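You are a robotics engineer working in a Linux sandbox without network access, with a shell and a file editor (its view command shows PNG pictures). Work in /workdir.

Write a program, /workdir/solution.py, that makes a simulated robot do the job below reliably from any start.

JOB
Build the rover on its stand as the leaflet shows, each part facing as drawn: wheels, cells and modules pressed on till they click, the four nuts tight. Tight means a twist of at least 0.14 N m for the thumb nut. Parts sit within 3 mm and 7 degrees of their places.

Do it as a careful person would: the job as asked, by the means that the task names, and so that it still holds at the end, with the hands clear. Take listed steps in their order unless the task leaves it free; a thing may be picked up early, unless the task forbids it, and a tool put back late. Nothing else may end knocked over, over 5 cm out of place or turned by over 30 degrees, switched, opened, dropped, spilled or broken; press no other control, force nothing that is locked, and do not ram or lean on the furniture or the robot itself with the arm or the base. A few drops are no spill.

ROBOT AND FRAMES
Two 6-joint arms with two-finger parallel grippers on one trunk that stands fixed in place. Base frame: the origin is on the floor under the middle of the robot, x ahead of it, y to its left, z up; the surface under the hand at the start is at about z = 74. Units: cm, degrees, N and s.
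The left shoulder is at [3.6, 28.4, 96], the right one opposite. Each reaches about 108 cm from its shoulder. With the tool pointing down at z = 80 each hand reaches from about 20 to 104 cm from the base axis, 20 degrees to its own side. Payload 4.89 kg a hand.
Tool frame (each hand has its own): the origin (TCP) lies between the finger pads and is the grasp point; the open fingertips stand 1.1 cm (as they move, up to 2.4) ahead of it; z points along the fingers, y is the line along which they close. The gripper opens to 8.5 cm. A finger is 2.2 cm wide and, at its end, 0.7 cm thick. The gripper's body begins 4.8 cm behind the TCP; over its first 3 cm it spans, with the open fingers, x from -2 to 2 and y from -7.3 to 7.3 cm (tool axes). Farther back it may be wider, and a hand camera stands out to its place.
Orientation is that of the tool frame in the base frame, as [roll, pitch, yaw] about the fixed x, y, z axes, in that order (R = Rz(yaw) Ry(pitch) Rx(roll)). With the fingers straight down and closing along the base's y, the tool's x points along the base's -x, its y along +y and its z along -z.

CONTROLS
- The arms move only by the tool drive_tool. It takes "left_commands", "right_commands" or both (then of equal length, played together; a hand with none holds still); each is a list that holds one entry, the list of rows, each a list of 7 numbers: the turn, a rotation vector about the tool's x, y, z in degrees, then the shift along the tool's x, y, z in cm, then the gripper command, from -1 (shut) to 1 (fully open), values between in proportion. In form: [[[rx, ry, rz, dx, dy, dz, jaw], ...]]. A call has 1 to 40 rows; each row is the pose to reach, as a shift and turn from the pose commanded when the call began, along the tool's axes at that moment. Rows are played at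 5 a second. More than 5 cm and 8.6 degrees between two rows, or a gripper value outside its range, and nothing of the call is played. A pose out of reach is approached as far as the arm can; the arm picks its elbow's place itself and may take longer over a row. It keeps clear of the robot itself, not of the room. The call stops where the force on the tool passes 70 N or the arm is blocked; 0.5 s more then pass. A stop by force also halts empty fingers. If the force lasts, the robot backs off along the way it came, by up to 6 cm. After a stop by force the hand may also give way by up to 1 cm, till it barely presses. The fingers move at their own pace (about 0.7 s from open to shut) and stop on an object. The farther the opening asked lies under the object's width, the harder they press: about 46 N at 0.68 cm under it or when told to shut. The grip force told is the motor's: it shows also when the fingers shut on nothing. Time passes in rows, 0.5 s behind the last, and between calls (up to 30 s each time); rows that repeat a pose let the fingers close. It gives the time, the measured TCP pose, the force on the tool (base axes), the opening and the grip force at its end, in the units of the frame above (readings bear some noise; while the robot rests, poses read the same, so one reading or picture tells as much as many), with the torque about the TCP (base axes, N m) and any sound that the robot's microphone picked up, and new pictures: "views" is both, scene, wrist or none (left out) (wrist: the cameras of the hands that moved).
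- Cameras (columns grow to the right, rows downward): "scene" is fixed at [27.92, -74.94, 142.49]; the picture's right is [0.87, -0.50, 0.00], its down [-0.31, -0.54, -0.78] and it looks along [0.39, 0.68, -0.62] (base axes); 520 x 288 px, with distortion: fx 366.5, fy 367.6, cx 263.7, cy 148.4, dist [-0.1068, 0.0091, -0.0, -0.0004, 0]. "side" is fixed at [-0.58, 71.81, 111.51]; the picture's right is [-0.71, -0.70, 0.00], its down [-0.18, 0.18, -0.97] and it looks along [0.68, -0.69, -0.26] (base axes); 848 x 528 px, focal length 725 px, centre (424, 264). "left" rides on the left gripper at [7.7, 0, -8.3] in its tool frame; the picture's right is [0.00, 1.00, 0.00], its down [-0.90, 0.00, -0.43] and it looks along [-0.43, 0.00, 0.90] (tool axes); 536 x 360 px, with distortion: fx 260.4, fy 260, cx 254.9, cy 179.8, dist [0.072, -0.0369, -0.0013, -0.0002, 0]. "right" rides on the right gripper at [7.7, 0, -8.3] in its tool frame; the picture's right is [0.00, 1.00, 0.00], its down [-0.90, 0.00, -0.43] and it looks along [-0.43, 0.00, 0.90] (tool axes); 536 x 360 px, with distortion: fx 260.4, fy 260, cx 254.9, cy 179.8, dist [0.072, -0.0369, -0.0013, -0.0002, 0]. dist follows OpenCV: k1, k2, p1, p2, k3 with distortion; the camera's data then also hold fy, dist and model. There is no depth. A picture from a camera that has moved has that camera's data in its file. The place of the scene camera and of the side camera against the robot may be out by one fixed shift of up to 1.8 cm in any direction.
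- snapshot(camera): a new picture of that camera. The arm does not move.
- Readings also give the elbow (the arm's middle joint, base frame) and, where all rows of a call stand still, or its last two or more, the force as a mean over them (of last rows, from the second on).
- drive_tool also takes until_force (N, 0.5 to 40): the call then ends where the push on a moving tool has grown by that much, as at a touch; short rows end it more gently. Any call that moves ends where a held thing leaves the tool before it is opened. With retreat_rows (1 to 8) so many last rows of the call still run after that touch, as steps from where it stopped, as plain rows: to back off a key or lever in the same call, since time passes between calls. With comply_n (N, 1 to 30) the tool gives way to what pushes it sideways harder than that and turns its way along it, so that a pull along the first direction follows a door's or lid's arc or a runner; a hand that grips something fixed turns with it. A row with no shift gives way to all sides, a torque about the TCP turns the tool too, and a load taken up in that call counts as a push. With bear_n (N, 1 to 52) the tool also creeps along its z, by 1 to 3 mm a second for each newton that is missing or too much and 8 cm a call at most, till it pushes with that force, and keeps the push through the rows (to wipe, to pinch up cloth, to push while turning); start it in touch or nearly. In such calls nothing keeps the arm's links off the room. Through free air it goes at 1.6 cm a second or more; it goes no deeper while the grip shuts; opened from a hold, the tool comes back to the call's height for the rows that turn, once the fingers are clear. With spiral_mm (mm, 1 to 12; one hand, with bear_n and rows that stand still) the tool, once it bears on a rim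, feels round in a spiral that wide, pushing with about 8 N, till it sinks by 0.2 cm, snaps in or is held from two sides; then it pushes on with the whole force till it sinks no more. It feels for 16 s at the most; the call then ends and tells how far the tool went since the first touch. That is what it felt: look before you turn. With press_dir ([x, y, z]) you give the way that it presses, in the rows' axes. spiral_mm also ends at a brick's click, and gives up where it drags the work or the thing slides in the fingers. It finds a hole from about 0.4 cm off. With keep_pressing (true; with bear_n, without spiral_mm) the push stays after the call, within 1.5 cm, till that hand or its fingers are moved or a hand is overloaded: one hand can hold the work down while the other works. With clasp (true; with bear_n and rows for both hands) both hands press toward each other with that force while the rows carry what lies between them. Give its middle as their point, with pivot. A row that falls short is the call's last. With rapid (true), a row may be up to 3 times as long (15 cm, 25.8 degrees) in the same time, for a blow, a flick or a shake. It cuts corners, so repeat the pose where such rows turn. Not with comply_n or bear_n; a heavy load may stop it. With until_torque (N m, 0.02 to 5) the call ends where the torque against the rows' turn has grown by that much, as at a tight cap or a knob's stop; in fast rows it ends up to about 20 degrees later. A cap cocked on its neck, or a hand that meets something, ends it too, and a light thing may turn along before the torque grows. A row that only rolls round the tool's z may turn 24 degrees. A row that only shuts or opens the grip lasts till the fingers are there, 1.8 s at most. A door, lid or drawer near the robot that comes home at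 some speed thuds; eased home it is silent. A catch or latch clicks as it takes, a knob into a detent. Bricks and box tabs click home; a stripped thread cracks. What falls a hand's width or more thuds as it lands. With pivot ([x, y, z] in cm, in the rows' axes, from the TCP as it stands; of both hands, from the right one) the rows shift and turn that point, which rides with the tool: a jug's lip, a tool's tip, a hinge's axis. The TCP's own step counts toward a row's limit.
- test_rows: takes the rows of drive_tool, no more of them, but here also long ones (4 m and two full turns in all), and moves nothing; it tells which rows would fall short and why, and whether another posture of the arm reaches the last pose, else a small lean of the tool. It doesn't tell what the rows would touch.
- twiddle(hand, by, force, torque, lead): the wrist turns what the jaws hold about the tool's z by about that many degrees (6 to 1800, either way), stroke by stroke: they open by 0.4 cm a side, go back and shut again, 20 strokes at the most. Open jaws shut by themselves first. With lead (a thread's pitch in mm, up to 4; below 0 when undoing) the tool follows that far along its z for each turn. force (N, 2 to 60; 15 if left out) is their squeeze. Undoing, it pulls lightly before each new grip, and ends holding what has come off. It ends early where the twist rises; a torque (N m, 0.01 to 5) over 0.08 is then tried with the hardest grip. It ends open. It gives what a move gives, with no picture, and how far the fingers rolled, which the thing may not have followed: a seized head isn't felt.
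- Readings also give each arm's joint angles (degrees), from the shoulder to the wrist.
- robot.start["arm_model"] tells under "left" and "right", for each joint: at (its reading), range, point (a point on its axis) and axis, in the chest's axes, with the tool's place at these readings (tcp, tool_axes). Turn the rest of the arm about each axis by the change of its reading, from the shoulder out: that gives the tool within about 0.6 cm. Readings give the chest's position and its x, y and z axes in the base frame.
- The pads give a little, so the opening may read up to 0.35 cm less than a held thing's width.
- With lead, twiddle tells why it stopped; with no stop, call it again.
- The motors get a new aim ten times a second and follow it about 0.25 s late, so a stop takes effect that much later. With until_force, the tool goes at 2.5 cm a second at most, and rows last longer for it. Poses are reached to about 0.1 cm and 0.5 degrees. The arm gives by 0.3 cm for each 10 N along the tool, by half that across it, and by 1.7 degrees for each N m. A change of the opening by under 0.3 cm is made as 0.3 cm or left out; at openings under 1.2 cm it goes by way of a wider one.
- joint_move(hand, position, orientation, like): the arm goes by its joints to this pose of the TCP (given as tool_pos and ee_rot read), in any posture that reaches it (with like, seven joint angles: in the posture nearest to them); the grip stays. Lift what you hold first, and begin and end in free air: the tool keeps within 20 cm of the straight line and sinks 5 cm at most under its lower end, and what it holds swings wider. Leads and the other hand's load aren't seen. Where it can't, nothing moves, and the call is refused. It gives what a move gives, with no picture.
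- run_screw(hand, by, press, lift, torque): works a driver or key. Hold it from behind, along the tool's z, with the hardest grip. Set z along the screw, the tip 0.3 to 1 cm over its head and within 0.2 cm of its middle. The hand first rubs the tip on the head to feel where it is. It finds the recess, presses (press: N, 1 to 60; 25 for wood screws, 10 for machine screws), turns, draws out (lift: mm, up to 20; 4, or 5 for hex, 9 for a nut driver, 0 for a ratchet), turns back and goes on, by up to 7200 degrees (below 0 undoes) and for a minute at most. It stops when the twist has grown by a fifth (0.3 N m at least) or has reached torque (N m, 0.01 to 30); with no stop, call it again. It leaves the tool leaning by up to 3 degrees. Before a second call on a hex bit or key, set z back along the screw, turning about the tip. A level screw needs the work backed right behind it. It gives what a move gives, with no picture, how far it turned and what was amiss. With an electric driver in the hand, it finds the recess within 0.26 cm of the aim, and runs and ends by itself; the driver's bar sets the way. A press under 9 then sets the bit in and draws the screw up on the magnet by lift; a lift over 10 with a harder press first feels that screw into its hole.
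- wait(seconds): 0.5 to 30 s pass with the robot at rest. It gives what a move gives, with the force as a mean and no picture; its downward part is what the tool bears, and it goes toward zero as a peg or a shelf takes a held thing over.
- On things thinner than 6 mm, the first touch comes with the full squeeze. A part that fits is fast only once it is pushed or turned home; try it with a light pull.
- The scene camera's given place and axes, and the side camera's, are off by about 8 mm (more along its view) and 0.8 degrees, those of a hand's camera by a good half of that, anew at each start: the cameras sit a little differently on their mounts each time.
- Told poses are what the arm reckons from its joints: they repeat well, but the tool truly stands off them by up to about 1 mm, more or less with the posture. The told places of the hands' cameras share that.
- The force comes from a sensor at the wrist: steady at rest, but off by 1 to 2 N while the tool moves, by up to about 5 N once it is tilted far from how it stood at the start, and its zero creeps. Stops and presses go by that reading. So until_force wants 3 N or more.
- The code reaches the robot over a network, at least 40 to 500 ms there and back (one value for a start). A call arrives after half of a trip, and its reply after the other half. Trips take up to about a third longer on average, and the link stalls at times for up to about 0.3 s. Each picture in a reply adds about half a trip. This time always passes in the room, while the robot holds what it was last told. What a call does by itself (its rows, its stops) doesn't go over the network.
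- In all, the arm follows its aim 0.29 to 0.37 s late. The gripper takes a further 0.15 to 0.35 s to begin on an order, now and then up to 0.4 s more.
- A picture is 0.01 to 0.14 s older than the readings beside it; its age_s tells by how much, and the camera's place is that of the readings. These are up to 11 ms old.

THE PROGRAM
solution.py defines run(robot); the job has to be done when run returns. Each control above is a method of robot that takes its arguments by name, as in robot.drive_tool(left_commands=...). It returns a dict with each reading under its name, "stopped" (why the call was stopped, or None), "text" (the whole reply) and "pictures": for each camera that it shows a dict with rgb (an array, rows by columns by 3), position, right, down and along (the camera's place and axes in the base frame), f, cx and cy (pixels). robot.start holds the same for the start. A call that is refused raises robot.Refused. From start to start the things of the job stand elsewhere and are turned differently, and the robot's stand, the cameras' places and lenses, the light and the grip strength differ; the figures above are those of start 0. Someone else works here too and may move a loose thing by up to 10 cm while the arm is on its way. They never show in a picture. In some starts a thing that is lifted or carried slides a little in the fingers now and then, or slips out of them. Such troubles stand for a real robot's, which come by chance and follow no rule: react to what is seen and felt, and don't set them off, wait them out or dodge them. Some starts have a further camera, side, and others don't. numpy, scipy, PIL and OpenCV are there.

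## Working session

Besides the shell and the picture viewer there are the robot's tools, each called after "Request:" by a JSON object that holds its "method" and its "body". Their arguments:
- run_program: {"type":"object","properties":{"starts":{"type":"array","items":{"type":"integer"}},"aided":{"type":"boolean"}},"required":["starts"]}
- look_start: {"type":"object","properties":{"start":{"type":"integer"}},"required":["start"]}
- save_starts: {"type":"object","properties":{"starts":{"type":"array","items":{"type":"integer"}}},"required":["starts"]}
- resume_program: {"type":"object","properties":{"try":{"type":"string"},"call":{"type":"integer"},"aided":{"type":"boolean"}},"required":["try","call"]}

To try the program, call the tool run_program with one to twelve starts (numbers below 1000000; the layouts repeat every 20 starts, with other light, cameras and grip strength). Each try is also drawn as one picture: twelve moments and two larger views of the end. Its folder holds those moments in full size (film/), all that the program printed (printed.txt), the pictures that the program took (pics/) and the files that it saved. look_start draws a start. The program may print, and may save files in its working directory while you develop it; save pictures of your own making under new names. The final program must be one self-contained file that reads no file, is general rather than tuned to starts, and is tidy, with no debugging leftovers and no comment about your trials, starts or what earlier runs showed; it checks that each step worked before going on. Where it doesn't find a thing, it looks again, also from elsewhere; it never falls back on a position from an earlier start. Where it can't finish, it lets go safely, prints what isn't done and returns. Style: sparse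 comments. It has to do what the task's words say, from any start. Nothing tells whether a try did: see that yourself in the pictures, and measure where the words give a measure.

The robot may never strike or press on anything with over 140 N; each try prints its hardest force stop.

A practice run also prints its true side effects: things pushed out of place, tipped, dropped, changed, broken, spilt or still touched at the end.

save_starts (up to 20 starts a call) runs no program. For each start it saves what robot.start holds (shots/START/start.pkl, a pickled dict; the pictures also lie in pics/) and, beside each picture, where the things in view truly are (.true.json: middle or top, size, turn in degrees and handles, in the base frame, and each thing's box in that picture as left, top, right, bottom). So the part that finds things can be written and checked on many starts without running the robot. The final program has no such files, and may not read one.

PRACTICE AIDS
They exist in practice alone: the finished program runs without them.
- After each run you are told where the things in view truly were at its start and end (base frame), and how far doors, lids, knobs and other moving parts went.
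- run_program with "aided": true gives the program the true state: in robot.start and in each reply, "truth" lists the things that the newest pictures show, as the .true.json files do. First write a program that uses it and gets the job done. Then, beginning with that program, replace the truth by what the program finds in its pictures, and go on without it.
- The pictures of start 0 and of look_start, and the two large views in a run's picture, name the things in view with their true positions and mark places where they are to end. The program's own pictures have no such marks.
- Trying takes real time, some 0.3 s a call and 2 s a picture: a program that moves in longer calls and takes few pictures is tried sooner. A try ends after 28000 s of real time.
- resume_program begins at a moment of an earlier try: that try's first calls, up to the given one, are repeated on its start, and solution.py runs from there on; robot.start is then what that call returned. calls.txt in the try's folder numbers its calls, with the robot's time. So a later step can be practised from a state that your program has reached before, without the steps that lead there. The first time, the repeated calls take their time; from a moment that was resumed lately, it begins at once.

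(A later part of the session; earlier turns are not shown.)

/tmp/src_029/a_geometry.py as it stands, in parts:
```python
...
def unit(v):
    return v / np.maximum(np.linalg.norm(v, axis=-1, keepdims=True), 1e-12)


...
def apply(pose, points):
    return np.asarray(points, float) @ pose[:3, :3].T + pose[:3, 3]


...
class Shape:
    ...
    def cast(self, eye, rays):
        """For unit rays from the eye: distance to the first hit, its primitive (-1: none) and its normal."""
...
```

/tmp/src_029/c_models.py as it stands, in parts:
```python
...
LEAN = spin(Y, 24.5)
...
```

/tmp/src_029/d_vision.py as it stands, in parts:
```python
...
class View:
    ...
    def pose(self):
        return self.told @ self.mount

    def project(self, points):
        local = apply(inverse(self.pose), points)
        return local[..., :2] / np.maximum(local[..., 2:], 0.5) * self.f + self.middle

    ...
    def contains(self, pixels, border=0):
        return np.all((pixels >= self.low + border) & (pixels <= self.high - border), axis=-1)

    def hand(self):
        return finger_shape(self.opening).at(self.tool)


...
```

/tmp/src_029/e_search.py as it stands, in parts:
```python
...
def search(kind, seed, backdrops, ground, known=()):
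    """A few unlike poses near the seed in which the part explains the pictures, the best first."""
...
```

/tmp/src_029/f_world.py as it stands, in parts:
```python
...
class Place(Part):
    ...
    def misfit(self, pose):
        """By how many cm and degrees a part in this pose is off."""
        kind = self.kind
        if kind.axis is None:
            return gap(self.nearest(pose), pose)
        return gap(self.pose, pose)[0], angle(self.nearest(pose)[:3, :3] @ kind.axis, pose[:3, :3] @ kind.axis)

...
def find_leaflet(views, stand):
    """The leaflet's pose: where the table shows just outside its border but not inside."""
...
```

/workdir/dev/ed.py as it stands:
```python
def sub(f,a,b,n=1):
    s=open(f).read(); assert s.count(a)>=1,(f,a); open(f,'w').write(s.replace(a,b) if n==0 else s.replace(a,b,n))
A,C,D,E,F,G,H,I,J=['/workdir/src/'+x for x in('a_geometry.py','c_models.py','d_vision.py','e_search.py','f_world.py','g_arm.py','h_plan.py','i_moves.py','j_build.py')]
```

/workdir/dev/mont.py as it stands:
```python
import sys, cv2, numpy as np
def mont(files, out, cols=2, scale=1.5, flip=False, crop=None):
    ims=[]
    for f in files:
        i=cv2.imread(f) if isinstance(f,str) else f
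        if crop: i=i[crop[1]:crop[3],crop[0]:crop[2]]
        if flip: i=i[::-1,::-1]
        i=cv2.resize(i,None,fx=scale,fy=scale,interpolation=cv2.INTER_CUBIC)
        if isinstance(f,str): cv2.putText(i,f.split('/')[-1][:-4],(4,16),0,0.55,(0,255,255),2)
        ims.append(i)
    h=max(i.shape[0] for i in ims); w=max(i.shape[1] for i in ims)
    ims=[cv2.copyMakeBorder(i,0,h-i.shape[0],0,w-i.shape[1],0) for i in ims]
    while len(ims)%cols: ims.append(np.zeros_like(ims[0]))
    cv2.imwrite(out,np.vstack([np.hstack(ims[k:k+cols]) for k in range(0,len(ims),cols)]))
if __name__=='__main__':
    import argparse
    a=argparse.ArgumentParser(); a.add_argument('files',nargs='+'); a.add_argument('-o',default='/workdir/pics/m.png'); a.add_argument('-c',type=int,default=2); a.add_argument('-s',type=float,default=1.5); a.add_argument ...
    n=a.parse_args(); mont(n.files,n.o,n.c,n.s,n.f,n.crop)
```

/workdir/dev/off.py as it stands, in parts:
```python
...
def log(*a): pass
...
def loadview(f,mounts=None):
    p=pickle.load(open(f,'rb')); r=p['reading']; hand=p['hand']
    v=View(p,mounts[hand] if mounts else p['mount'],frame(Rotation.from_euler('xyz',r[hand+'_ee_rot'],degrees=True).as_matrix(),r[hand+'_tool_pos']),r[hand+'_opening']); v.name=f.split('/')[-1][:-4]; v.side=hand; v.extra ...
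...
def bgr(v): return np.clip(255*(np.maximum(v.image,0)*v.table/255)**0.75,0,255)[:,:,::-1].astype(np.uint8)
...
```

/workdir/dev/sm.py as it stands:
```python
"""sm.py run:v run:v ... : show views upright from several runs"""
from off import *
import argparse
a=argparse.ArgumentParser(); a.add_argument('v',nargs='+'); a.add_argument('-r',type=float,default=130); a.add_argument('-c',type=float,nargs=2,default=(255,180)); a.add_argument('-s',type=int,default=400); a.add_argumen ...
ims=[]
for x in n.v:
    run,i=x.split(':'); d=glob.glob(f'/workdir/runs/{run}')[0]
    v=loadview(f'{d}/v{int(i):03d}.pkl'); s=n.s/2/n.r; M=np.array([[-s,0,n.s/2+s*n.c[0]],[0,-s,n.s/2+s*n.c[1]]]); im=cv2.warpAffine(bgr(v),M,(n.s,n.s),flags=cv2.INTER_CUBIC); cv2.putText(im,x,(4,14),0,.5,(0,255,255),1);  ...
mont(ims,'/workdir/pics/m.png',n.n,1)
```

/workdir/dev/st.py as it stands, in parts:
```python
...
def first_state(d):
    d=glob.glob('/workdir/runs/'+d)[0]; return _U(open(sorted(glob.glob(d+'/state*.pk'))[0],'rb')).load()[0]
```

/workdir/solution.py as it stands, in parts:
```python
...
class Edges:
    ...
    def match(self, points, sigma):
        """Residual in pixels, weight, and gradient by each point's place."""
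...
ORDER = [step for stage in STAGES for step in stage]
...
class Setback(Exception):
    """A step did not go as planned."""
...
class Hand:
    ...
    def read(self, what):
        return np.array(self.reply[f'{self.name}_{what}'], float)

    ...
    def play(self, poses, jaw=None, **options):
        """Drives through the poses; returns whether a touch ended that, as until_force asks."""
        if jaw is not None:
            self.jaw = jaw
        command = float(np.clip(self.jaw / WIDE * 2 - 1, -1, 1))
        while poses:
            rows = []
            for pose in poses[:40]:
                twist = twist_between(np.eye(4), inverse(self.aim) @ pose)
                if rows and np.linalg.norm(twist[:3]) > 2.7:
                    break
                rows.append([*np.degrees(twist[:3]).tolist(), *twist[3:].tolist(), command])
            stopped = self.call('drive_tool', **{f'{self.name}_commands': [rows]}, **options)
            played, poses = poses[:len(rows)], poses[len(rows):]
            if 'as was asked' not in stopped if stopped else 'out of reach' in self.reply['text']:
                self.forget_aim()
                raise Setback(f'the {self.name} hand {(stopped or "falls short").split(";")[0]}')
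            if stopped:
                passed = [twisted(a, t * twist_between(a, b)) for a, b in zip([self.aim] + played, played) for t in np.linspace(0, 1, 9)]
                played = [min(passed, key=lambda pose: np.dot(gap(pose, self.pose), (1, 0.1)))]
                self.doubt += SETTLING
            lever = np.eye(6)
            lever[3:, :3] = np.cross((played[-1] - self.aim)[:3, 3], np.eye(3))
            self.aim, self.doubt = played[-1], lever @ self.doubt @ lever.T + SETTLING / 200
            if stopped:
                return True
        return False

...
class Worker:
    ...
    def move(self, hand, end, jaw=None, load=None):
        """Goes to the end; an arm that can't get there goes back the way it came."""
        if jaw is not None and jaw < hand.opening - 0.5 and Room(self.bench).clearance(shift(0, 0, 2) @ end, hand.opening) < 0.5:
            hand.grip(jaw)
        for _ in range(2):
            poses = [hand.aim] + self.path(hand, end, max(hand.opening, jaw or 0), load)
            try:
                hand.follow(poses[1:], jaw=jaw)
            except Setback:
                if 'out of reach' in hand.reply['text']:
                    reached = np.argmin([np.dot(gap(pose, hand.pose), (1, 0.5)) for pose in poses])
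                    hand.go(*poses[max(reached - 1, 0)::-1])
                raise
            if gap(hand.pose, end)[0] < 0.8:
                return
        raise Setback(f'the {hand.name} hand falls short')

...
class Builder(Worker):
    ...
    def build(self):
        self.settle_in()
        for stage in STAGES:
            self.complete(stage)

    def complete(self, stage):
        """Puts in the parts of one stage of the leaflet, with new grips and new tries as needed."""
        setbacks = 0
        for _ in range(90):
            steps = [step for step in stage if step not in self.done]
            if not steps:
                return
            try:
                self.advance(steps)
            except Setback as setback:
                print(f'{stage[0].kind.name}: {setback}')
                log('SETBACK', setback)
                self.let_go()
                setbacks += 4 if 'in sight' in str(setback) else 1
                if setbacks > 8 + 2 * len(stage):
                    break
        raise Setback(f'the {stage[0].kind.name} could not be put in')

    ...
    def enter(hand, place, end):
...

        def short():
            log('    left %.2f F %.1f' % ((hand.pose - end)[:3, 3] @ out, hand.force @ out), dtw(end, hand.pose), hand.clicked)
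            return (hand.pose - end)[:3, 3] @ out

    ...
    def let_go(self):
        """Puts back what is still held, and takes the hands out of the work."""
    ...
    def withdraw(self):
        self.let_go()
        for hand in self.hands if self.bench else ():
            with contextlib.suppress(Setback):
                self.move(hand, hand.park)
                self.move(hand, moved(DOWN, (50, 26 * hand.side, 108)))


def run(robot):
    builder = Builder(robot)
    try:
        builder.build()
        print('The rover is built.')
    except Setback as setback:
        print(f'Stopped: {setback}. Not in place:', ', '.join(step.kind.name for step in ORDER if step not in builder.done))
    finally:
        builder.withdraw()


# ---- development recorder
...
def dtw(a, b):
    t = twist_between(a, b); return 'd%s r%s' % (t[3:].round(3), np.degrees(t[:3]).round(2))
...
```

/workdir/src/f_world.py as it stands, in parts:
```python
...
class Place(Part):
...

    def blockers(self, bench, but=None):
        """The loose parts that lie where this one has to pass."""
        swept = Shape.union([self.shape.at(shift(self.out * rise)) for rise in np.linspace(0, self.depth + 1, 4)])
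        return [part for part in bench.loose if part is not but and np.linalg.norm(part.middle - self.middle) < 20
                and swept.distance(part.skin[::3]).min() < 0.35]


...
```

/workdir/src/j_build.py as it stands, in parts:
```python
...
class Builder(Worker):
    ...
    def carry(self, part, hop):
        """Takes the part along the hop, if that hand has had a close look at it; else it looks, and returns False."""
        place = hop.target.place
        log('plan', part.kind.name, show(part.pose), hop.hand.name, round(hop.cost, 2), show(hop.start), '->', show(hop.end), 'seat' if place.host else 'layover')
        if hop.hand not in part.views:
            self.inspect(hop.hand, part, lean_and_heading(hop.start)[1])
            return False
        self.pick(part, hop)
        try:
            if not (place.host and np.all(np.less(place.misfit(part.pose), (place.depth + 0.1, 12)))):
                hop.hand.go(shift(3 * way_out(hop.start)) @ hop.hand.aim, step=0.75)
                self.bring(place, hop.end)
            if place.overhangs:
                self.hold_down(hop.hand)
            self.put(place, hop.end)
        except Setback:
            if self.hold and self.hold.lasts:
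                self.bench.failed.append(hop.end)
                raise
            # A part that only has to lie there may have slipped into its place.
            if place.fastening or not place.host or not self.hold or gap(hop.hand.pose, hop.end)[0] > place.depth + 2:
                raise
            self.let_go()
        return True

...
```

```bash
cd /workdir/dev; cat > /tmp/e2.py <<'E'
from ed import *
sub(F,"""    def blockers(self, bench, but=None):
""","""    def entered_by(self, pose):
        \"\"\"Whether a part in this pose is already on its way in.\"\"\"
        aside = np.linalg.norm(np.cross((pose - self.pose)[:3, 3], self.out))
        return aside < 0.5 and np.all(np.less(self.misfit(pose), (self.depth + 0.1, 12)))

    def blockers(self, bench, but=None):
""")
sub(J,"if not (place.host and np.all(np.less(place.misfit(part.pose), (place.depth + 0.1, 12)))):","if not (place.host and place.entered_by(part.pose)):")
E
PYTHONPATH=. python3 /tmp/e2.py; cd ..; cat > dev/chk.py <<'E'
import glob,re,sys,collections
for f in sorted(glob.glob(f'/workdir/runs/{sys.argv[1]}_start*/log.txt')):
    w=collections.defaultdict(lambda:[0,0,1])
    for l in open(f):
        m=re.search(r'CHECK (\w+) d\[.*?\] r\[.*?\] \[ *([\d.]+) +([\d.]+) *\] ([\d.]+)',l)
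        if m and float(m.group(4))>.2:
            x=w[m.group(1)]; x[0]=max(x[0],float(m.group(2))); x[1]=max(x[1],float(m.group(3))); x[2]=min(x[2],float(m.group(4)))
    print(f.split('/')[-2][4:], ' '.join(f'{k[:3]} {v[0]:.2f}/{v[1]:.0f}/{v[2]:.2f}' for k,v in w.items()))
E
python3 dev/chk.py 029; a=""; for s in 72 73 74 75 76 78 79 80 85 90 95; do v=$(grep " look " runs/029_start$s/log.txt | tail -1 | grep -o "v[0-9]*" | head -1 | tr -d v); a="$a 029_start$s:$((10#$v))"; done; cd dev; OMP_NUM_THREADS=1 PYTHONPATH=.:$PYTHONPATH python3 sm.py $a -r 180 -n 4 -s 330
```

```text
start72 mot 0.04/1/0.54 whe 0.08/3/0.40 cel 0.20/1/0.52 spa 0.08/1/0.53 dec 0.05/0/0.54 nut 0.14/3/0.52 boa 0.04/1/0.56 dri 0.12/4/0.45 son 0.06/1/0.41 rad 0.06/1/0.48
start73 mot 0.10/1/0.46 whe 0.07/4/0.37 cel 0.24/2/0.48 spa 0.08/1/0.40 dec 0.04/0/0.47 nut 0.13/4/0.53 boa 0.12/1/0.50 dri 0.13/2/0.34 son 0.07/1/0.37 rad 0.06/1/0.43
start74 mot 0.11/0/0.50 whe 0.10/3/0.41 cel 0.22/2/0.55 spa 0.12/1/0.50 dec 0.14/0/0.49 nut 0.14/3/0.45 boa 0.12/1/0.53 dri 0.08/1/0.45 son 0.09/1/0.44 rad 0.03/1/0.50
start75 mot 0.06/1/0.55 whe 0.14/2/0.46 cel 0.21/2/0.54 spa 0.08/2/0.46 dec 0.07/0/0.44 nut 0.11/4/0.54 boa 0.08/0/0.38 dri 0.09/2/0.36 son 0.05/1/0.42 rad 0.04/0/0.55
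start76 mot 0.07/0/0.55 whe 0.09/3/0.44 cel 0.14/2/0.60 spa 0.05/1/0.57 dec 0.09/0/0.46 nut 0.09/3/0.57 boa 0.04/0/0.55 dri 0.18/2/0.52 son 0.07/3/0.42 rad 0.07/1/0.51
start77 mot 0.10/1/0.46 whe 0.09/3/0.38 cel 0.22/3/0.46 spa 0.15/1/0.38 dec 0.03/0/0.53 nut 0.11/4/0.54
start78 mot 0.06/1/0.53 whe 0.10/3/0.41 cel 0.20/2/0.56 spa 0.07/1/0.52 dec 0.06/0/0.50 nut 0.08/4/0.55 boa 0.08/1/0.43 dri 0.10/2/0.41 son 0.02/0/0.46 rad 0.05/1/0.48
start79 mot 0.13/1/0.48 whe 0.11/3/0.42 cel 0.16/2/0.59 spa 0.12/1/0.51 dec 0.11/0/0.48 nut 0.09/3/0.51 boa 0.05/0/0.56 dri 0.15/2/0.42 son 0.09/1/0.40 rad 0.03/0/0.44
start80 mot 0.07/0/0.50 whe 0.15/3/0.39 cel 0.22/2/0.56 spa 0.13/1/0.43 dec 0.06/0/0.49 nut 0.11/3/0.41 boa 0.10/0/0.55 dri 0.10/3/0.38 son 0.08/1/0.37 rad 0.06/0/0.46
start85 mot 0.08/0/0.53 whe 0.09/3/0.41 cel 0.22/2/0.51 spa 0.06/1/0.48 dec 0.06/0/0.50 nut 0.05/3/0.57 boa 0.09/1/0.54 dri 0.21/2/0.49 son 0.02/2/0.40 rad 0.04/1/0.50
start90 mot 0.08/1/0.51 whe 0.10/3/0.43 cel 0.24/1/0.56 spa 0.11/1/0.45 dec 0.06/0/0.40 nut 0.11/2/0.54 boa 0.05/0/0.47 dri 0.09/2/0.33 son 0.08/1/0.33 rad 0.04/0/0.51
start95 mot 0.08/1/0.54 whe 0.15/2/0.46 cel 0.24/1/0.52 spa 0.09/1/0.47 dec 0.05/0/0.46 nut 0.09/2/0.42 boa 0.13/1/0.38 dri 0.10/3/0.30 son 0.07/1/0.42 rad 0.05/0/0.55
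```

View /workdir/pics/m.png

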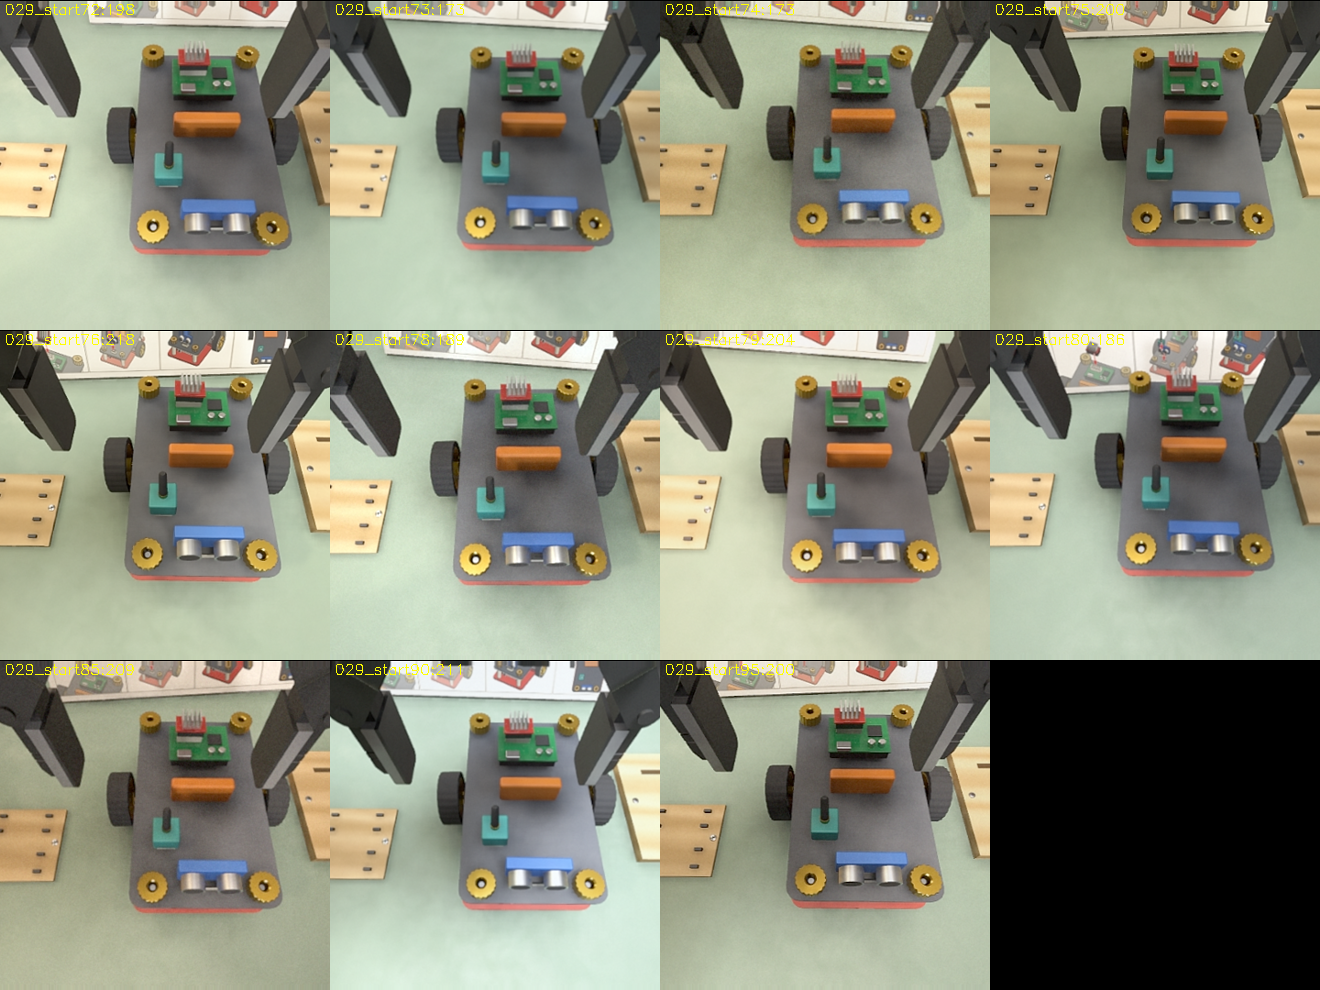

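```bash
cd /workdir; cat src/a_geometry.py | head -60; cut -c1-200 src/b_colours.py; grep -n "log(\|\.rate\|show(\|dtw(" src/[a-i]_*.py | cut -c1-200
```

```text
"""Builds the rover on its stand, in the leaflet's order.

Parts are modelled as unions of boxes and cylinders and found by fitting these models to the
hand cameras' pictures. Grasps are planned against the same models. Units: cm, degrees, N.
"""
import contextlib
import copy
import functools
import itertools
import re

import cv2
import numpy as np
from numpy.linalg import inv as inverse
from scipy.sparse.csgraph import dijkstra
from scipy.spatial import ConvexHull, cKDTree
from scipy.spatial.transform import Rotation

X, Y, Z = np.eye(3)
HANDS = ('left', 'right')
TABLE = 74.0


# ---------------------------------------------------------------- geometry

def unit(v):
    return v / np.maximum(np.linalg.norm(v, axis=-1, keepdims=True), 1e-12)


def frame(rotation=np.eye(3), origin=(0, 0, 0)):
    pose = np.eye(4)
    pose[:3, :3], pose[:3, 3] = rotation, origin
    return pose


def shift(*vector):
    return frame(origin=np.hstack(vector))


def spin(axis, degrees):
    return frame(Rotation.from_rotvec(unit(np.asarray(axis, float)) * degrees, degrees=True).as_matrix())


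def apply(pose, points):
    return np.asarray(points, float) @ pose[:3, :3].T + pose[:3, 3]


def moved(pose, origin):
    return frame(pose[:3, :3], origin)


def twisted(pose, twist):
    """The pose turned about its own origin by twist[:3] (radians, base axes) and shifted by twist[3:]."""
    return frame(Rotation.from_rotvec(twist[:3]).as_matrix() @ pose[:3, :3], pose[:3, 3] + twist[3:])


def twist_between(start, end):
    return np.r_[Rotation.from_matrix(end[:3, :3] @ start[:3, :3].T).as_rotvec(), end[:3, 3] - start[:3, 3]]




# ---------------------------------------------------------------- models

# Per material, in hundredths: the colour of an upward face against the table's, then two clusters
# of its tints (share, mean, lower triangle of the covariance's root).
LOOKS = {
    'table': ((100, 100, 100), (1, -61, 1, 0, 24, -1, 2, 0, 0, 3), (99, 10, 0, 0, 14, 0, 2, 1, 0, 2)),
    'black': ((48, 41, 47), (78, -69, 10, 7, 31, 1, 4, 3, 1, 5), (22, -94, 15, -5, 33, 1, 19, 8, -1, 13)),
    'deck': ((68, 61, 75), (97, -33, 9, 17, 15, 0, 2, 1, 0, 2), (3, -88, 6, 2, 34, 1, 9, 0, -5, 5)),
    'grey': ((124, 112, 129), (56, 27, 10, 13, 13, 0, 2, 1, 0, 2), (44, -32, 7, 4, 22, 1, 6, 1, 0, 4)),
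    'steel': ((135, 124, 142), (57, 29, 9, 13, 25, -1, 3, 2, -2, 4), (43, -24, 8, 1, 15, 0, 8, 1, 1, 4)),
    'white': ((158, 142, 158), (62, 28, 10, 8, 21, 0, 3, 3, -2, 4), (38, -12, 10, 0, 20, -1, 4, 2, 0, 4)),
    'red': ((151, 55, 55), (71, -24, 88, -1, 20, -5, 10, 2, -2, 3), (29, -55, 59, -1, 41, -18, 20, 6, 0, 5)),
    'orange': ((178, 89, 46), (60, -12, 60, -53, 16, -4, 6, 8, -6, 7), (40, -63, 67, -66, 16, -3, 7, 7, -17, 9)),
    'wood': ((143, 110, 88), (39, 26, 19, -15, 10, 0, 7, 1, -3, 4), (61, 10, 28, -21, 19, 0, 3, 2, -2, 3)),
    'yellow': ((155, 125, 58), (70, 1, 22, -69, 25, -7, 7, 27, -10, 19), (30, -59, 33, -66, 25, -13, 16, 27, -17, 21)),
    'brass': ((133, 102, 42), (34, 0, 13, -28, 44, -4, 5, 19, -13, 16), (66, -56, 32, -82, 40, -2, 4, 14, -8, 16)),
    'pcb': ((38, 86, 57), (23, -7, -19, -9, 36, 14, 9, 12, 4, 4), (77, -54, -62, -34, 16, 1, 15, 1, 5, 3)),
    'teal': ((50, 106, 117), (33, -69, -57, 3, 15, -1, 13, 1, -2, 4), (67, -11, -59, 9, 14, 3, 11, 1, -1, 2)),
    'blue': ((57, 80, 155), (90, -7, -29, 60, 16, 3, 6, -2, -3, 3), (10, -57, -24, 50, 25, 3, 8, -3, -10, 5)),
    'purple': ((97, 55, 132), (64, -21, 51, 81, 19, 0, 6, 0, 6, 5), (36, -18, 34, 56, 35, 0, 10, 0, 14, 6))}
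MATERIALS = list(LOOKS)
PALETTE = np.array([look[0] for look in LOOKS.values()]) / 100
src/d_vision.py:10:    red, green = np.log((small[:, 0] + 4) / (small[:, 2] + 4)), np.log((small[:, 1] + 4) ** 2 / (small[:, 0] + 4) / (small[:, 2] + 4))
src/e_search.py:12:    return np.log(colours + 0.1) @ TINT.T
src/e_search.py:25:    return np.log(table + 0.03)
src/f_world.py:121:    log('bore', side, (np.percentile(light[:, 12:], 20, axis=1) / light[:, :12].mean(1)).max())
src/f_world.py:197:        log('realign', dtw(host.pose, pose), round(support, 2))
src/f_world.py:217:            part.rate = (quality, support, sorted([o[0] for o in options if kind.turn_between(part.pose, o[3].pose) > 30] + [0])[-1] / _)
src/i_moves.py:147:        log('DETOUR')
```

```bash
cd /workdir; sed -n '1,22p;75,275p' src/f_world.py
```

```text
# ---------------------------------------------------------------- the bench as the robot knows it

class Part:
    def __init__(self, kind, pose):
        self.kind, self.pose = kind, pose
        self.views, self.stays_free = {}, False

    @property
    def shape(self):
        return self.kind.shape.at(self.pose)

    @property
    def skin(self):
        return apply(self.pose, self.kind.skin)

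    @property
    def middle(self):
        return apply(self.pose, self.kind.middle)


    votes, seen = np.zeros((2, *points.shape[:-1]))
    for view in views:
        height, width = view.image.shape[:2]
        cells = np.indices((height // 8 + 1, width // 8 + 1))
        hidden = view.hand().cast(view.pose[:3, 3], view.rays(cells.reshape(2, -1).T[:, ::-1] * 8 + 4))[1] >= 0
        hidden = cv2.dilate(hidden.reshape(cells.shape[1:]).astype(np.uint8), np.ones((3, 3))) > 0
        pixels = view.project(points)
        inside = view.contains(pixels, 2)
        column, row = np.moveaxis((pixels * inside[..., None] + 0.5).astype(int), -1, 0)
        inside &= ~hidden[row // 8, column // 8]
        votes += inside & (LIKELIHOOD[colour_bins(view), 0] > 0)[row, column]
        seen += inside
    return votes, seen


def find_rim(views):
    """Opposite corners of the table top."""
    cells = np.stack(np.meshgrid(np.arange(10.0, 130), np.arange(-100.0, 100), [TABLE], indexing='ij'), -1)[:, :, 0]
    votes, seen = table_votes(views, cells)
    top = cv2.morphologyEx((votes > 0.4 * seen).astype(np.uint8), cv2.MORPH_OPEN, np.ones((5, 5)))
    _, labels, stats, _ = cv2.connectedComponentsWithStats(cv2.morphologyEx(top, cv2.MORPH_CLOSE, np.ones((5, 5))))
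    spots = cells[labels == 1 + stats[1:, 4].argmax(), :2]
    return np.percentile(spots, 0.3, axis=0), np.percentile(spots, 99.7, axis=0)


def find_leaflet(views, stand):
    """The leaflet's pose: where the table shows just outside its border but not inside."""
    def border(inset):
        sides = [(0, s * (21.1 - inset), z) for s in (-1, 1) for z in np.arange(1.5, 9)]
        return apply(LEAN, [(0, y, inset) for y in np.linspace(-19, 19, 20)] + sides)

    grid = itertools.product(np.arange(10, 32), np.arange(-18, 19, 1.5), np.arange(-15, 16, 3))
    poses = np.array([stand @ shift(x, y, 0) @ spin(Z, yaw) for x, y, yaw in grid])
    probes = np.einsum('nij,skj->nski', poses[:, :3, :3], np.stack([border(-1.2), border(1.2)])) + poses[:, None, None, :3, 3]
    votes, seen = table_votes(views, probes)
    best = poses[(votes.sum(2) / (seen.sum(2) + 1) @ (1, -1)).argmax()]
    return fit(LEAFLET, best, views, [CHASSIS.at(stand)], stiffness((0.01, 0.01, 9), (3, 3, 0.01)), ROUGH)[0]


def bore_shows(wheel, view):
    """Whether the wheel's face that is turned to the camera has the dark bore in its middle."""
    side, around = np.sign((view.pose - wheel)[:3, 3] @ wheel[:3, 1]), np.pi * spaced(12, 1)
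    circle = np.c_[np.cos(around), 0 * around, np.sin(around)]
    middles = np.array([(x, 1.13 * side, z) for x, z in itertools.product(0.24 * spaced(9, 1), repeat=2)])
    probes = apply(wheel, middles[:, None] + np.vstack([0.08 * circle, 0.42 * circle]))
    light = cv2.remap(view.image[..., :2].sum(2), view.project(probes).astype(np.float32), None, cv2.INTER_LINEAR)
    log('bore', side, (np.percentile(light[:, 12:], 20, axis=1) / light[:, :12].mean(1)).max())
    return np.any(np.percentile(light[:, 12:], 20, axis=1) > 1.35 * light[:, :12].mean(1))


def nearest(backdrops, point):
    """The four closest views that show the point."""
    showing = [backdrop for backdrop in backdrops if backdrop.gain(point[None], 0)[1][0]]
    return sorted(showing, key=lambda backdrop: np.linalg.norm(backdrop.eye - point))[:4]


class Bench:
    """The stand, the parts built in and the loose ones."""

    def __init__(self, stand, views):
        self.stand, self.built, self.loose, self.failed = stand, [Part(KINDS['chassis'], stand)], [], []
        self.rim, self.leaflet = find_rim(views), EASEL.at(find_leaflet(views, stand))
        self.leaflet_skin, self.ground = self.leaflet.skin(1.0), self.survey_ground()

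    def fixtures(self, without=None):
        return Shape.union([TRAYS.at(self.stand), *(part.shape for part in self.built if part is not without)])

    def survey_ground(self):
        return Ground(self.stand, [TRAYS.at(self.stand), self.fixtures()])

    def scenery(self, without=None):
        return [self.fixtures(without), self.leaflet, *(part.shape for part in self.loose if part is not without)]

    def outlook(self, kind):
        """The bench without loose parts, with the rover as it will be when the last part of this kind is due."""
        later = copy.copy(self)
        later.built, later.loose = self.built[:1], []
        for step in ORDER[:max(i for i, step in enumerate(ORDER) if step.kind is kind)]:
            later.built.append(step.seat(later))
        return later

    def wanted(self, kind):
        return kind.count - sum(part.kind is kind for part in self.built + self.loose)

    def missing(self):
        return sum(self.wanted(kind) for kind in KINDS.values())

    def sharpen(self, part, views, passes=ROUGH[2:] + FINE):
        """Refines a loose part's pose on the edges in the views; returns the share of edges found."""
        pose, support = fit(part.kind.shape, part.pose, views, self.scenery(part), stiffness(5, (0.3, 0.3, 0.15)), passes, sizing=0.01)
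        part.pose = part.kind.squared(pose)
        return support

    def level(self, part, views):
        """Refines the pose once more, square on the table if the part lies nearly so."""
        kind, pose, belief = part.kind, part.pose, stiffness(5, 0.2)
        up = pose[2, :3]
        if kind.axis is None:
            square = np.sign(up) * (np.abs(up) == np.abs(up).max())
        else:
            along = kind.axis * (up @ kind.axis)
            square = along if abs(up @ kind.axis) > 0.7 else up - along
        laid = moved(swing(pose[:3, :3] @ square, Z) @ pose, pose[:3, 3])
        in_slot = kind.name in SLOTS and up[2] > 0.9 and abs(pose[2, 3] - TABLE - HOLDER_TOP) < 0.25
        laid = shift(0, 0, TABLE + HOLDER_TOP - laid[2, 3] if in_slot else TABLE - apply(laid, kind.skin)[:, 2].min()) @ laid
        free, support = fit(kind.shape, pose, views, self.scenery(part), belief, sizing=0.01)
        part.pose = free
        if angle(up, square) < 6:
            on_table = abs((laid - pose)[2, 3]) < 0.25
            laid = laid if on_table else moved(laid, pose[:3, 3])
            belief = stiffness((0.1, 0.1, 5), (0.2, 0.2, 0.03 if on_table else 0.2))
            laid, level_support = fit(kind.shape, laid, views, self.scenery(part), belief, sizing=0.01)
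            part.pose = laid if level_support > 0.85 * support else free
        return support

    def realign(self, host, views, others):
        """Corrects the rover's pose, which has some play on the stand, by what the views show of the host."""
        shown = self.built if host is self.built[0] else [host]
        shape = Shape.union([part.shape for part in shown]).at(inverse(host.pose))
        scenery = [TRAYS.at(self.stand), *others, *(part.shape for part in self.built + self.loose if part not in shown)]
        pose, support = fit(shape, host.pose, views, scenery, stiffness((0.03, 0.03, 0.5), (0.1, 0.1, 0.01)), ROUGH[2:] + FINE, sizing=0.005)
        move = pose @ inverse(host.pose)
        log('realign', dtw(host.pose, pose), round(support, 2))
        if support < 0.13:
            raise Setback('the rover does not stand as it did')
        for part in self.built:
            part.pose = move @ part.pose
        return move

    def decide(self, kind, poses, backdrops):
        """The part in the best of the poses and their look-alikes, or None if none is borne out."""
        near = nearest(backdrops, apply(poses[0], kind.middle))
        options = []
        for pose in poses + [poses[0] @ twin for twin in kind.twins] if near else ():
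            part = Part(kind, pose)
            support = self.sharpen(part, [backdrop.view for backdrop in near])
            evidence, area = proof(kind, part.pose, near)
            # A nut's collar hardly shows, but the height of its rim tells which way up it lies.
            sunk = abs((self.ground.settle(kind, part.pose[None].copy())[0] - part.pose)[2, 3]) * (kind.name == 'nut')
            options.append((evidence * (0.4 + support) * (1 - min(sunk, 0.35)), evidence / area, support, part))
        if options:
            _, quality, support, part = max(options, key=lambda option: option[0])
            part.rate = (quality, support, sorted([o[0] for o in options if kind.turn_between(part.pose, o[3].pose) > 30] + [0])[-1] / _)
            if quality > 0.5 and support > 0.25:
                return part
        return None

    def backdrops(self, views):
        fixtures = self.fixtures()
        return [Backdrop(view, fixtures, self.leaflet, self.rim) for view in views]

    def shows(self, part, views):
        """Whether the views bear out that the part lies so."""
        evidence, area = likeness(part.kind, part.pose[None], self.backdrops(views))
        return evidence[0] > 0.5 * area[0]

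    def update(self, views, hints=()):
        """Checks the loose parts that the views show, and takes in those that lie somewhere new; hints are likely parts."""
        backdrops = self.backdrops(views)

        def rate(kind, pose):
            evidence, area = (value[0] for value in likeness(kind, pose[None], backdrops))
            return evidence / max(area, 1e-6), area / sprites(kind)[2].mean(), evidence

        def admit(part):
            self.loose.append(part)
            for backdrop in backdrops:
                if backdrop.view.contains(backdrop.view.project(part.middle), -25 * part.kind.radius):
                    backdrop.paint(part.shape)
                    backdrop.explain()

        known, self.loose = sorted(self.loose, key=lambda part: -part.kind.radius), []
        for part in known:
            quality, glimpses, _ = rate(part.kind, part.pose)
            if glimpses < 0.5 or quality > 0.7:
                admit(part)
        for _ in range(2):
            found = [(kind, poses) for kind in KINDS.values() if self.wanted(kind) > 0
                     for poses in self.candidates(kind, backdrops, [part.pose for part in hints if part.kind is kind])]
            while found:
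                found = [(rate(kind, poses[0]), kind, poses) for kind, poses in found if self.wanted(kind) > 0]
                found = sorted(((evidence / (glimpses + 1), kind, poses) for (quality, glimpses, evidence), kind, poses in found
                                if quality > 0.5 and glimpses > 0.6), key=lambda entry: entry[0])
                found = [entry[1:] for entry in found]
                part = self.decide(*found.pop(), backdrops) if found else None
                if part:
                    admit(part)

    def candidates(self, kind, backdrops, known):
        seeds = sorted((seed for backdrop in backdrops for seed in backdrop.seeds(kind)), key=lambda seed: -seed[1])
        tried = []
        for seed, _ in seeds:
            if len(tried) < 14 and all(np.linalg.norm(seed - other) > 1.2 + kind.radius / 4 for other in tried):
                tried.append(seed)
                poses = search(kind, seed, nearest(backdrops, seed), self.ground, known)
                if poses:
                    yield poses
```

```bash
cd /workdir; cat dev/off.py | cut -c1-220; cat dev/st.py | head -20 | cut -c1-200; ls shots | tr '\n' ' '; ls pics | tr '\n' ' ' | cut -c1-600
```

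```text
"""offline helpers"""
import sys,glob,pickle,json,time,os; sys.path.insert(0,'/workdir/dev')
import numpy as np
for _f in sorted(glob.glob('/workdir/src/[a-z]_*.py')): exec(compile(open(_f).read(),_f,'exec'))
from mont import mont
def log(*a): pass
def dtw(a, b):
    t = twist_between(a, b); return 'd%s r%s' % (t[3:].round(3), np.degrees(t[:3]).round(2))
np.set_printoptions(precision=3,suppress=True,linewidth=170)
SURVEYS={int(d.split('start')[1]):d for d in sorted(glob.glob('/workdir/runs/00[67]_start*'))}
def loadview(f,mounts=None):
    p=pickle.load(open(f,'rb')); r=p['reading']; hand=p['hand']
    v=View(p,mounts[hand] if mounts else p['mount'],frame(Rotation.from_euler('xyz',r[hand+'_ee_rot'],degrees=True).as_matrix(),r[hand+'_tool_pos']),r[hand+'_opening']); v.name=f.split('/')[-1][:-4]; v.side=hand; v.extra
def loadrun(d,mounts=None): return [loadview(f,mounts) for f in sorted(glob.glob(d+'/v*.pkl'))]
def show(p): return '%s %s'%(p[:3,3].round(3),Rotation.from_matrix(p[:3,:3]).as_euler('xyz',degrees=True).round(2))
def bgr(v): return np.clip(255*(np.maximum(v.image,0)*v.table/255)**0.75,0,255)[:,:,::-1].astype(np.uint8)
def draw(v,items,scenery=(),size=420,r=None,c=None):
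    """items: [(shape,pose)]; zoomed on the first"""
    E=[(Edges(v,sh,pose,scenery,2),pose) for sh,pose in items]
    e,pose=E[0]
    uv=v.project(apply(pose,e.points)) if len(e.points) else v.project(pose[None,:3,3]); c=(uv.min(0)+uv.max(0))/2 if c is None else c; r=r or max(np.ptp(uv,axis=0).max()/2*1.25,15); s=size/2/r
    M=np.array([[-s,0,size/2+s*c[0]],[0,-s,size/2+s*c[1]]])
    im=cv2.warpAffine(bgr(v),M,(size,size),flags=cv2.INTER_CUBIC)
    for e,pose in E:
      if len(e.points):
        uv=v.project(apply(pose,e.points)); _,w,_=e.match(apply(pose,e.points),0.8)
        for p,n,ww in zip(uv,e.normal,w):
          t=n[::-1]*(1,-1); a,b=[tuple(int(16*q) for q in M@np.r_[p+k*t,1]) for k in(-.8,.8)]
          cv2.line(im,a,b,(0,255,0) if ww>.25 else (255,0,255),1,cv2.LINE_AA,4)
    cv2.putText(im,getattr(v,'name',''),(4,14),0,.5,(0,255,255),1)
    return im
def truth(s):
    out={}
    for f in glob.glob(f'/workdir/shots/{s}/pics/*.true.json'):
        for t in json.load(open(f))['things']: out[(t['name'],tuple(t['centre']))]=t
    return list(out.values())
class FakeRobot:
    def __init__(self,s): self.start=pickle.load(open(f'/workdir/shots/{s}/start.pkl','rb'))
def loadbench(s,file='det.pkl'):
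    stand,rim,leaf,parts=pickle.load(open('/workdir/dev/'+file,'rb'))[s]
    b=Bench.__new__(Bench); b.stand,b.rim,b.leaflet,b.built=stand,rim,Shape(*leaf),[Part(KINDS['chassis'],stand)]; b.leaflet_skin=b.leaflet.skin(1.0); b.ground=b.survey_ground()
    b.failed=[]; b.loose=[Part(KINDS[n],KINDS[n].squared(p)) for n,p in parts]; return b
"""load a checkpoint offline"""
from off import *
import re
class _U(pickle.Unpickler):
    def persistent_load(self, i):
        return None if i == 'robot' else KINDS[i[5:]] if i.startswith('kind:') else ORDER[int(i[5:])] if i.startswith('step:') else globals()[i[6:]]
def state(d,call=None):
    d=glob.glob('/workdir/runs/'+d)[0] if not d.startswith('/') else d
    fs=[f for f in sorted(glob.glob(d+'/state*.pk')) if call is None or int(f[-7:-3])<=call]
    return _U(open(fs[-1],'rb')).load()[0]
def events(d,pat):
    """(call, line, previous view names) for matching log lines"""
    looks=[]
    for l in open(d+'/log.txt'):
        m=re.search(r'look \w+ (v\d+)',l)
        if m: looks.append(m.group(1))
        if re.search(pat,l): yield int(l[1:].split()[0]),l.rstrip(),list(looks)
def V(d,*names): return [loadview(f'{d}/{n}.pkl') for n in names]
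def first_state(d):
    d=glob.glob('/workdir/runs/'+d)[0]; return _U(open(sorted(glob.glob(d+'/state*.pk'))[0],'rb')).load()[0]
0 1 10 11 12 13 14 15 16 17 18 19 2 3 4 5 6 7 8 9 a.png det0.png det1.png det12.png det13.png det16.png det19.png det2.png det3.png det7.png det9.png m.png m1.png m2.png m3.png ov0.png ov10.png ov15.png ov5.png 
```

```bash
cd /workdir/dev; cat > t41.py <<'E'
from st import *
ims=[]
for run in ['026_start%d'%s for s in (60,63,66,69)]+['029_start%d'%s for s in (72,75,78,85)]:
    d='/workdir/runs/'+run; w=first_state(run); b=w.bench
    views=[loadview(f) for f in sorted(glob.glob(d+'/v*.pkl'))[:20]]
    P=find_leaflet(views,b.stand)@LEAN
    ys,zs=np.meshgrid(np.linspace(21,-21,630),np.linspace(29.8,0,447))
    pts=apply(P,np.stack([0*ys,ys,zs],-1).reshape(-1,3)); out=np.zeros((447*630,3),np.uint8); best=np.full(447*630,1e9)
    for v in views:
        uv=v.project(pts); ok=v.contains(uv,2); eye=v.pose[:3,3]
        hid=v.hand().cast(eye,unit(pts[::7]-eye))[1]>=0; ok&=~np.repeat(hid,7)[:len(ok)]
        c=np.linalg.norm(pts-eye,axis=1)/np.maximum(abs(unit(pts-eye)@P[:3,0]),.05); ok&=c<best
        im=cv2.remap(bgr(v),uv.reshape(447,630,2).astype(np.float32),None,cv2.INTER_LINEAR).reshape(-1,3); out[ok]=im[ok]; best[ok]=c[ok]
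    im=out.reshape(447,630,3); cv2.putText(im,run,(4,14),0,.5,(0,0,255),1); ims.append(im[120:])
mont(ims,'/workdir/pics/m.png',2,1)
E
OMP_NUM_THREADS=1 PYTHONPATH=.:$PYTHONPATH python3 t41.py
```

```text
(no output)
```

View /workdir/pics/m.png

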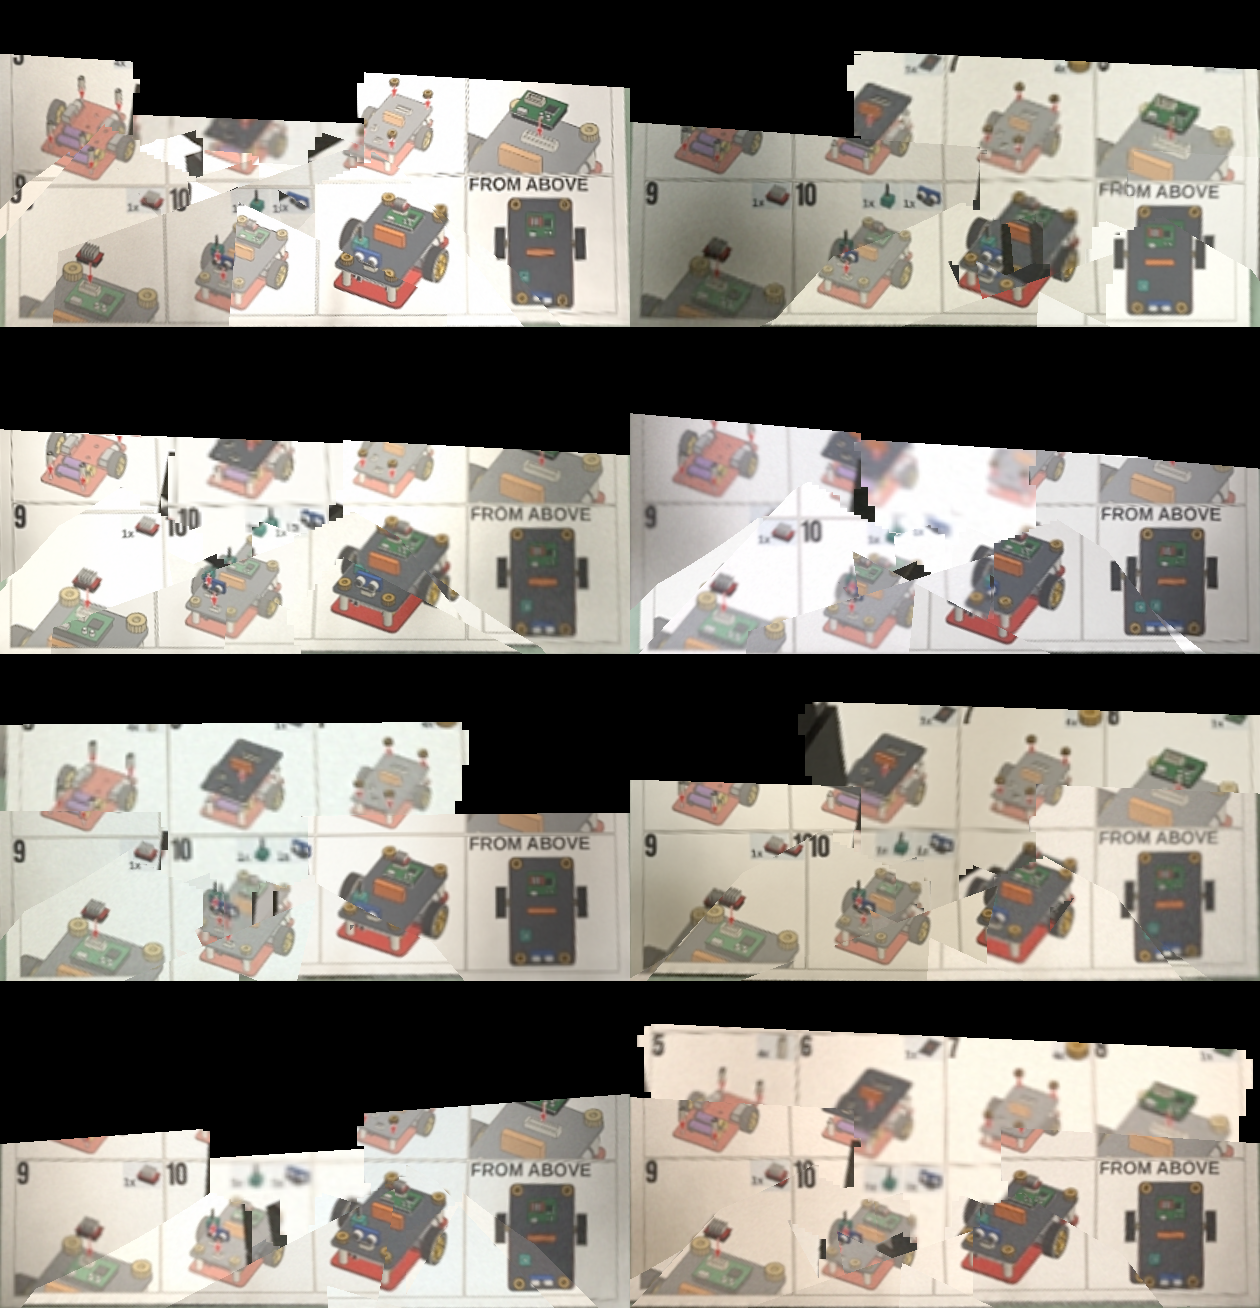

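```bash
cd /workdir/dev; cat > /tmp/e3.py <<'E'
from ed import *
sub(G,"""raise Setback(f'the {self.name} hand {(stopped or "falls short").split(";")[0]}')""",
      """raise Setback((stopped or 'the place is out of reach').split(';')[0].split(': ')[-1])""")
sub(J,"""        except Setback:
            if self.hold and self.hold.lasts:
""","""        except Setback as setback:
            if self.hold and self.hold.lasts:
""")
sub(J,"""                raise
            self.let_go()
        return True
""","""                raise
            print(f'{part.kind.name}: {setback}')
            self.let_go()
        return True
""")
sub(J,"""            except Setback as setback:
                print(f'{stage[0].kind.name}: {setback}')
""","""            except (Setback, ValueError) as setback:
                print(f'{stage[0].kind.name}: {setback}')
""")
sub(J,"""        builder.build()
        print('The rover is built.')
    except Setback as setback:
        print(f'Stopped: {setback}. Not in place:', ', '.join(step.kind.name for step in ORDER if step not in builder.done))
    finally:
        builder.withdraw()
""","""        builder.build()
    except (Setback, ValueError) as setback:
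        print(f'Stopped: {setback}.')
    finally:
        builder.withdraw()
        missing = [step.kind.name for step in ORDER if step not in builder.done]
        print('Not in place: ' + ', '.join(missing) if missing else 'The rover is built.')
""")
sub(J,"""        def short():
            log('    left %.2f F %.1f' % ((hand.pose - end)[:3, 3] @ out, hand.force @ out), dtw(end, hand.pose), hand.clicked)
""","""        def short():
            log('    left %.2f F %.1f' % ((hand.pose - end)[:3, 3] @ out, hand.force @ out), dtw(end, hand.pose), hand.clicked)
""")
E
PYTHONPATH=. python3 /tmp/e3.py; cat > final.py <<'E'
"""writes the clean solution.py (no dev logging) and lints it"""
import glob,re,ast,sys,builtins,collections
out=sys.argv[1] if len(sys.argv)>1 else '/workdir/solution.py'
s=''.join(open(f).read() for f in sorted(glob.glob('/workdir/src/[a-z]_*.py')))
s=''.join(l for l in s.splitlines(True) if not re.match(r'\s*(log\(|part\.rate =)',l))
t=ast.parse(s); open(out,'w').write(s)
assert not re.search(r'(?<![.\w])(log|show|dtw|open)\(|\.rate\b',s)
loads=collections.Counter(n.id for n in ast.walk(t) if isinstance(n,ast.Name) and isinstance(n.ctx,ast.Load))
attrs=collections.Counter(n.attr for n in ast.walk(t) if isinstance(n,ast.Attribute) and isinstance(n.ctx,ast.Load))
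defined=set()
for n in ast.walk(t):
    if isinstance(n,(ast.FunctionDef,ast.ClassDef)):
        defined.add(n.name)
        if not loads[n.name] and not attrs[n.name] and not n.name.startswith('__'): print('unused def',n.name)
    if isinstance(n,(ast.Import,ast.ImportFrom)):
        for a in n.names:
            defined.add(a.asname or a.name)
            if not loads[a.asname or a.name]: print('unused import',a.name)
    if isinstance(n,ast.Attribute) and isinstance(n.ctx,ast.Store) and not attrs[n.attr]: print('unused attr',n.attr,n.lineno)
    if isinstance(n,ast.Name) and isinstance(n.ctx,ast.Store):
        defined.add(n.id)
        if not loads[n.id] and n.id!='_': print('unused name',n.id,n.lineno)
    if isinstance(n,ast.arg): defined.add(n.arg)
    if isinstance(n,ast.ExceptHandler) and n.name: defined.add(n.name)
    if isinstance(n,ast.FunctionDef):
        l={m.id for m in ast.walk(n) if isinstance(m,ast.Name) and isinstance(m.ctx,ast.Load)}
        for m in ast.walk(n):
            v=m.id if isinstance(m,ast.Name) and isinstance(m.ctx,ast.Store) else m.arg if isinstance(m,ast.arg) else None
            if v and v not in l and v not in('_','self'): print('unused local',n.name,v)
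print('undefined',[n for n in loads if n not in defined and not hasattr(builtins,n)])
print(len(s.splitlines()),'lines; longest',max(map(len,s.splitlines())))
print('\n'.join(l.strip() for l in s.splitlines() if re.search(r'(^|\s)# ',l) and '-----' not in l))
E
python3 final.py /tmp/clean.py; sed -n '60,240p' ../src/a_geometry.py | grep -n '"""' | cut -c1-170
```

```text
unused name STEP 523
unused name CELL 771
unused attr support 1880
undefined []
2264 lines; longest 146
# Per material, in hundredths: the colour of an upward face against the table's, then two clusters
# of its tints (share, mean, lower triangle of the covariance's root).
# The stand's frame: origin on the table under the chassis' middle, the motors toward +x.
# A part's frame has the stand's axes when the part is in its place (the left one of a pair).
# For each step: the part, how deep it goes in, what makes it fast, what it sits on, and its places.
# A nut's collar hardly shows, but the height of its rim tells which way up it lies.
# A nut that is turned over is let go just above the table, as the slanting fingers reach below it.
# A part that only has to lie there may have slipped into its place.
3:    """Distance and angle between two poses."""
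13:    """The least turn that takes one direction into another."""
21:    """Evenly spread values in (-1, 1) for a stretch of that length."""
32:    """A cylinder along the one coordinate that is given as a pair."""
52:    """Four walls round the opening xs by ys."""
59:    """A union of boxes and cylinders (round ones lie along their own z)."""
85:        """Points given in units of their primitives' half sizes."""
89:        """Signed distance of each point from the shape."""
99:        """For unit rays from the eye: distance to the first hit, its primitive (-1: none) and its normal."""
132:        """Samples along the box edges and cylinder rims: primitive, local place, local direction."""
148:        """Samples along the cylinders' sides as the eye sees them, in the form of creases()."""
159:        """Points that cover the outer surface, edges included."""
```

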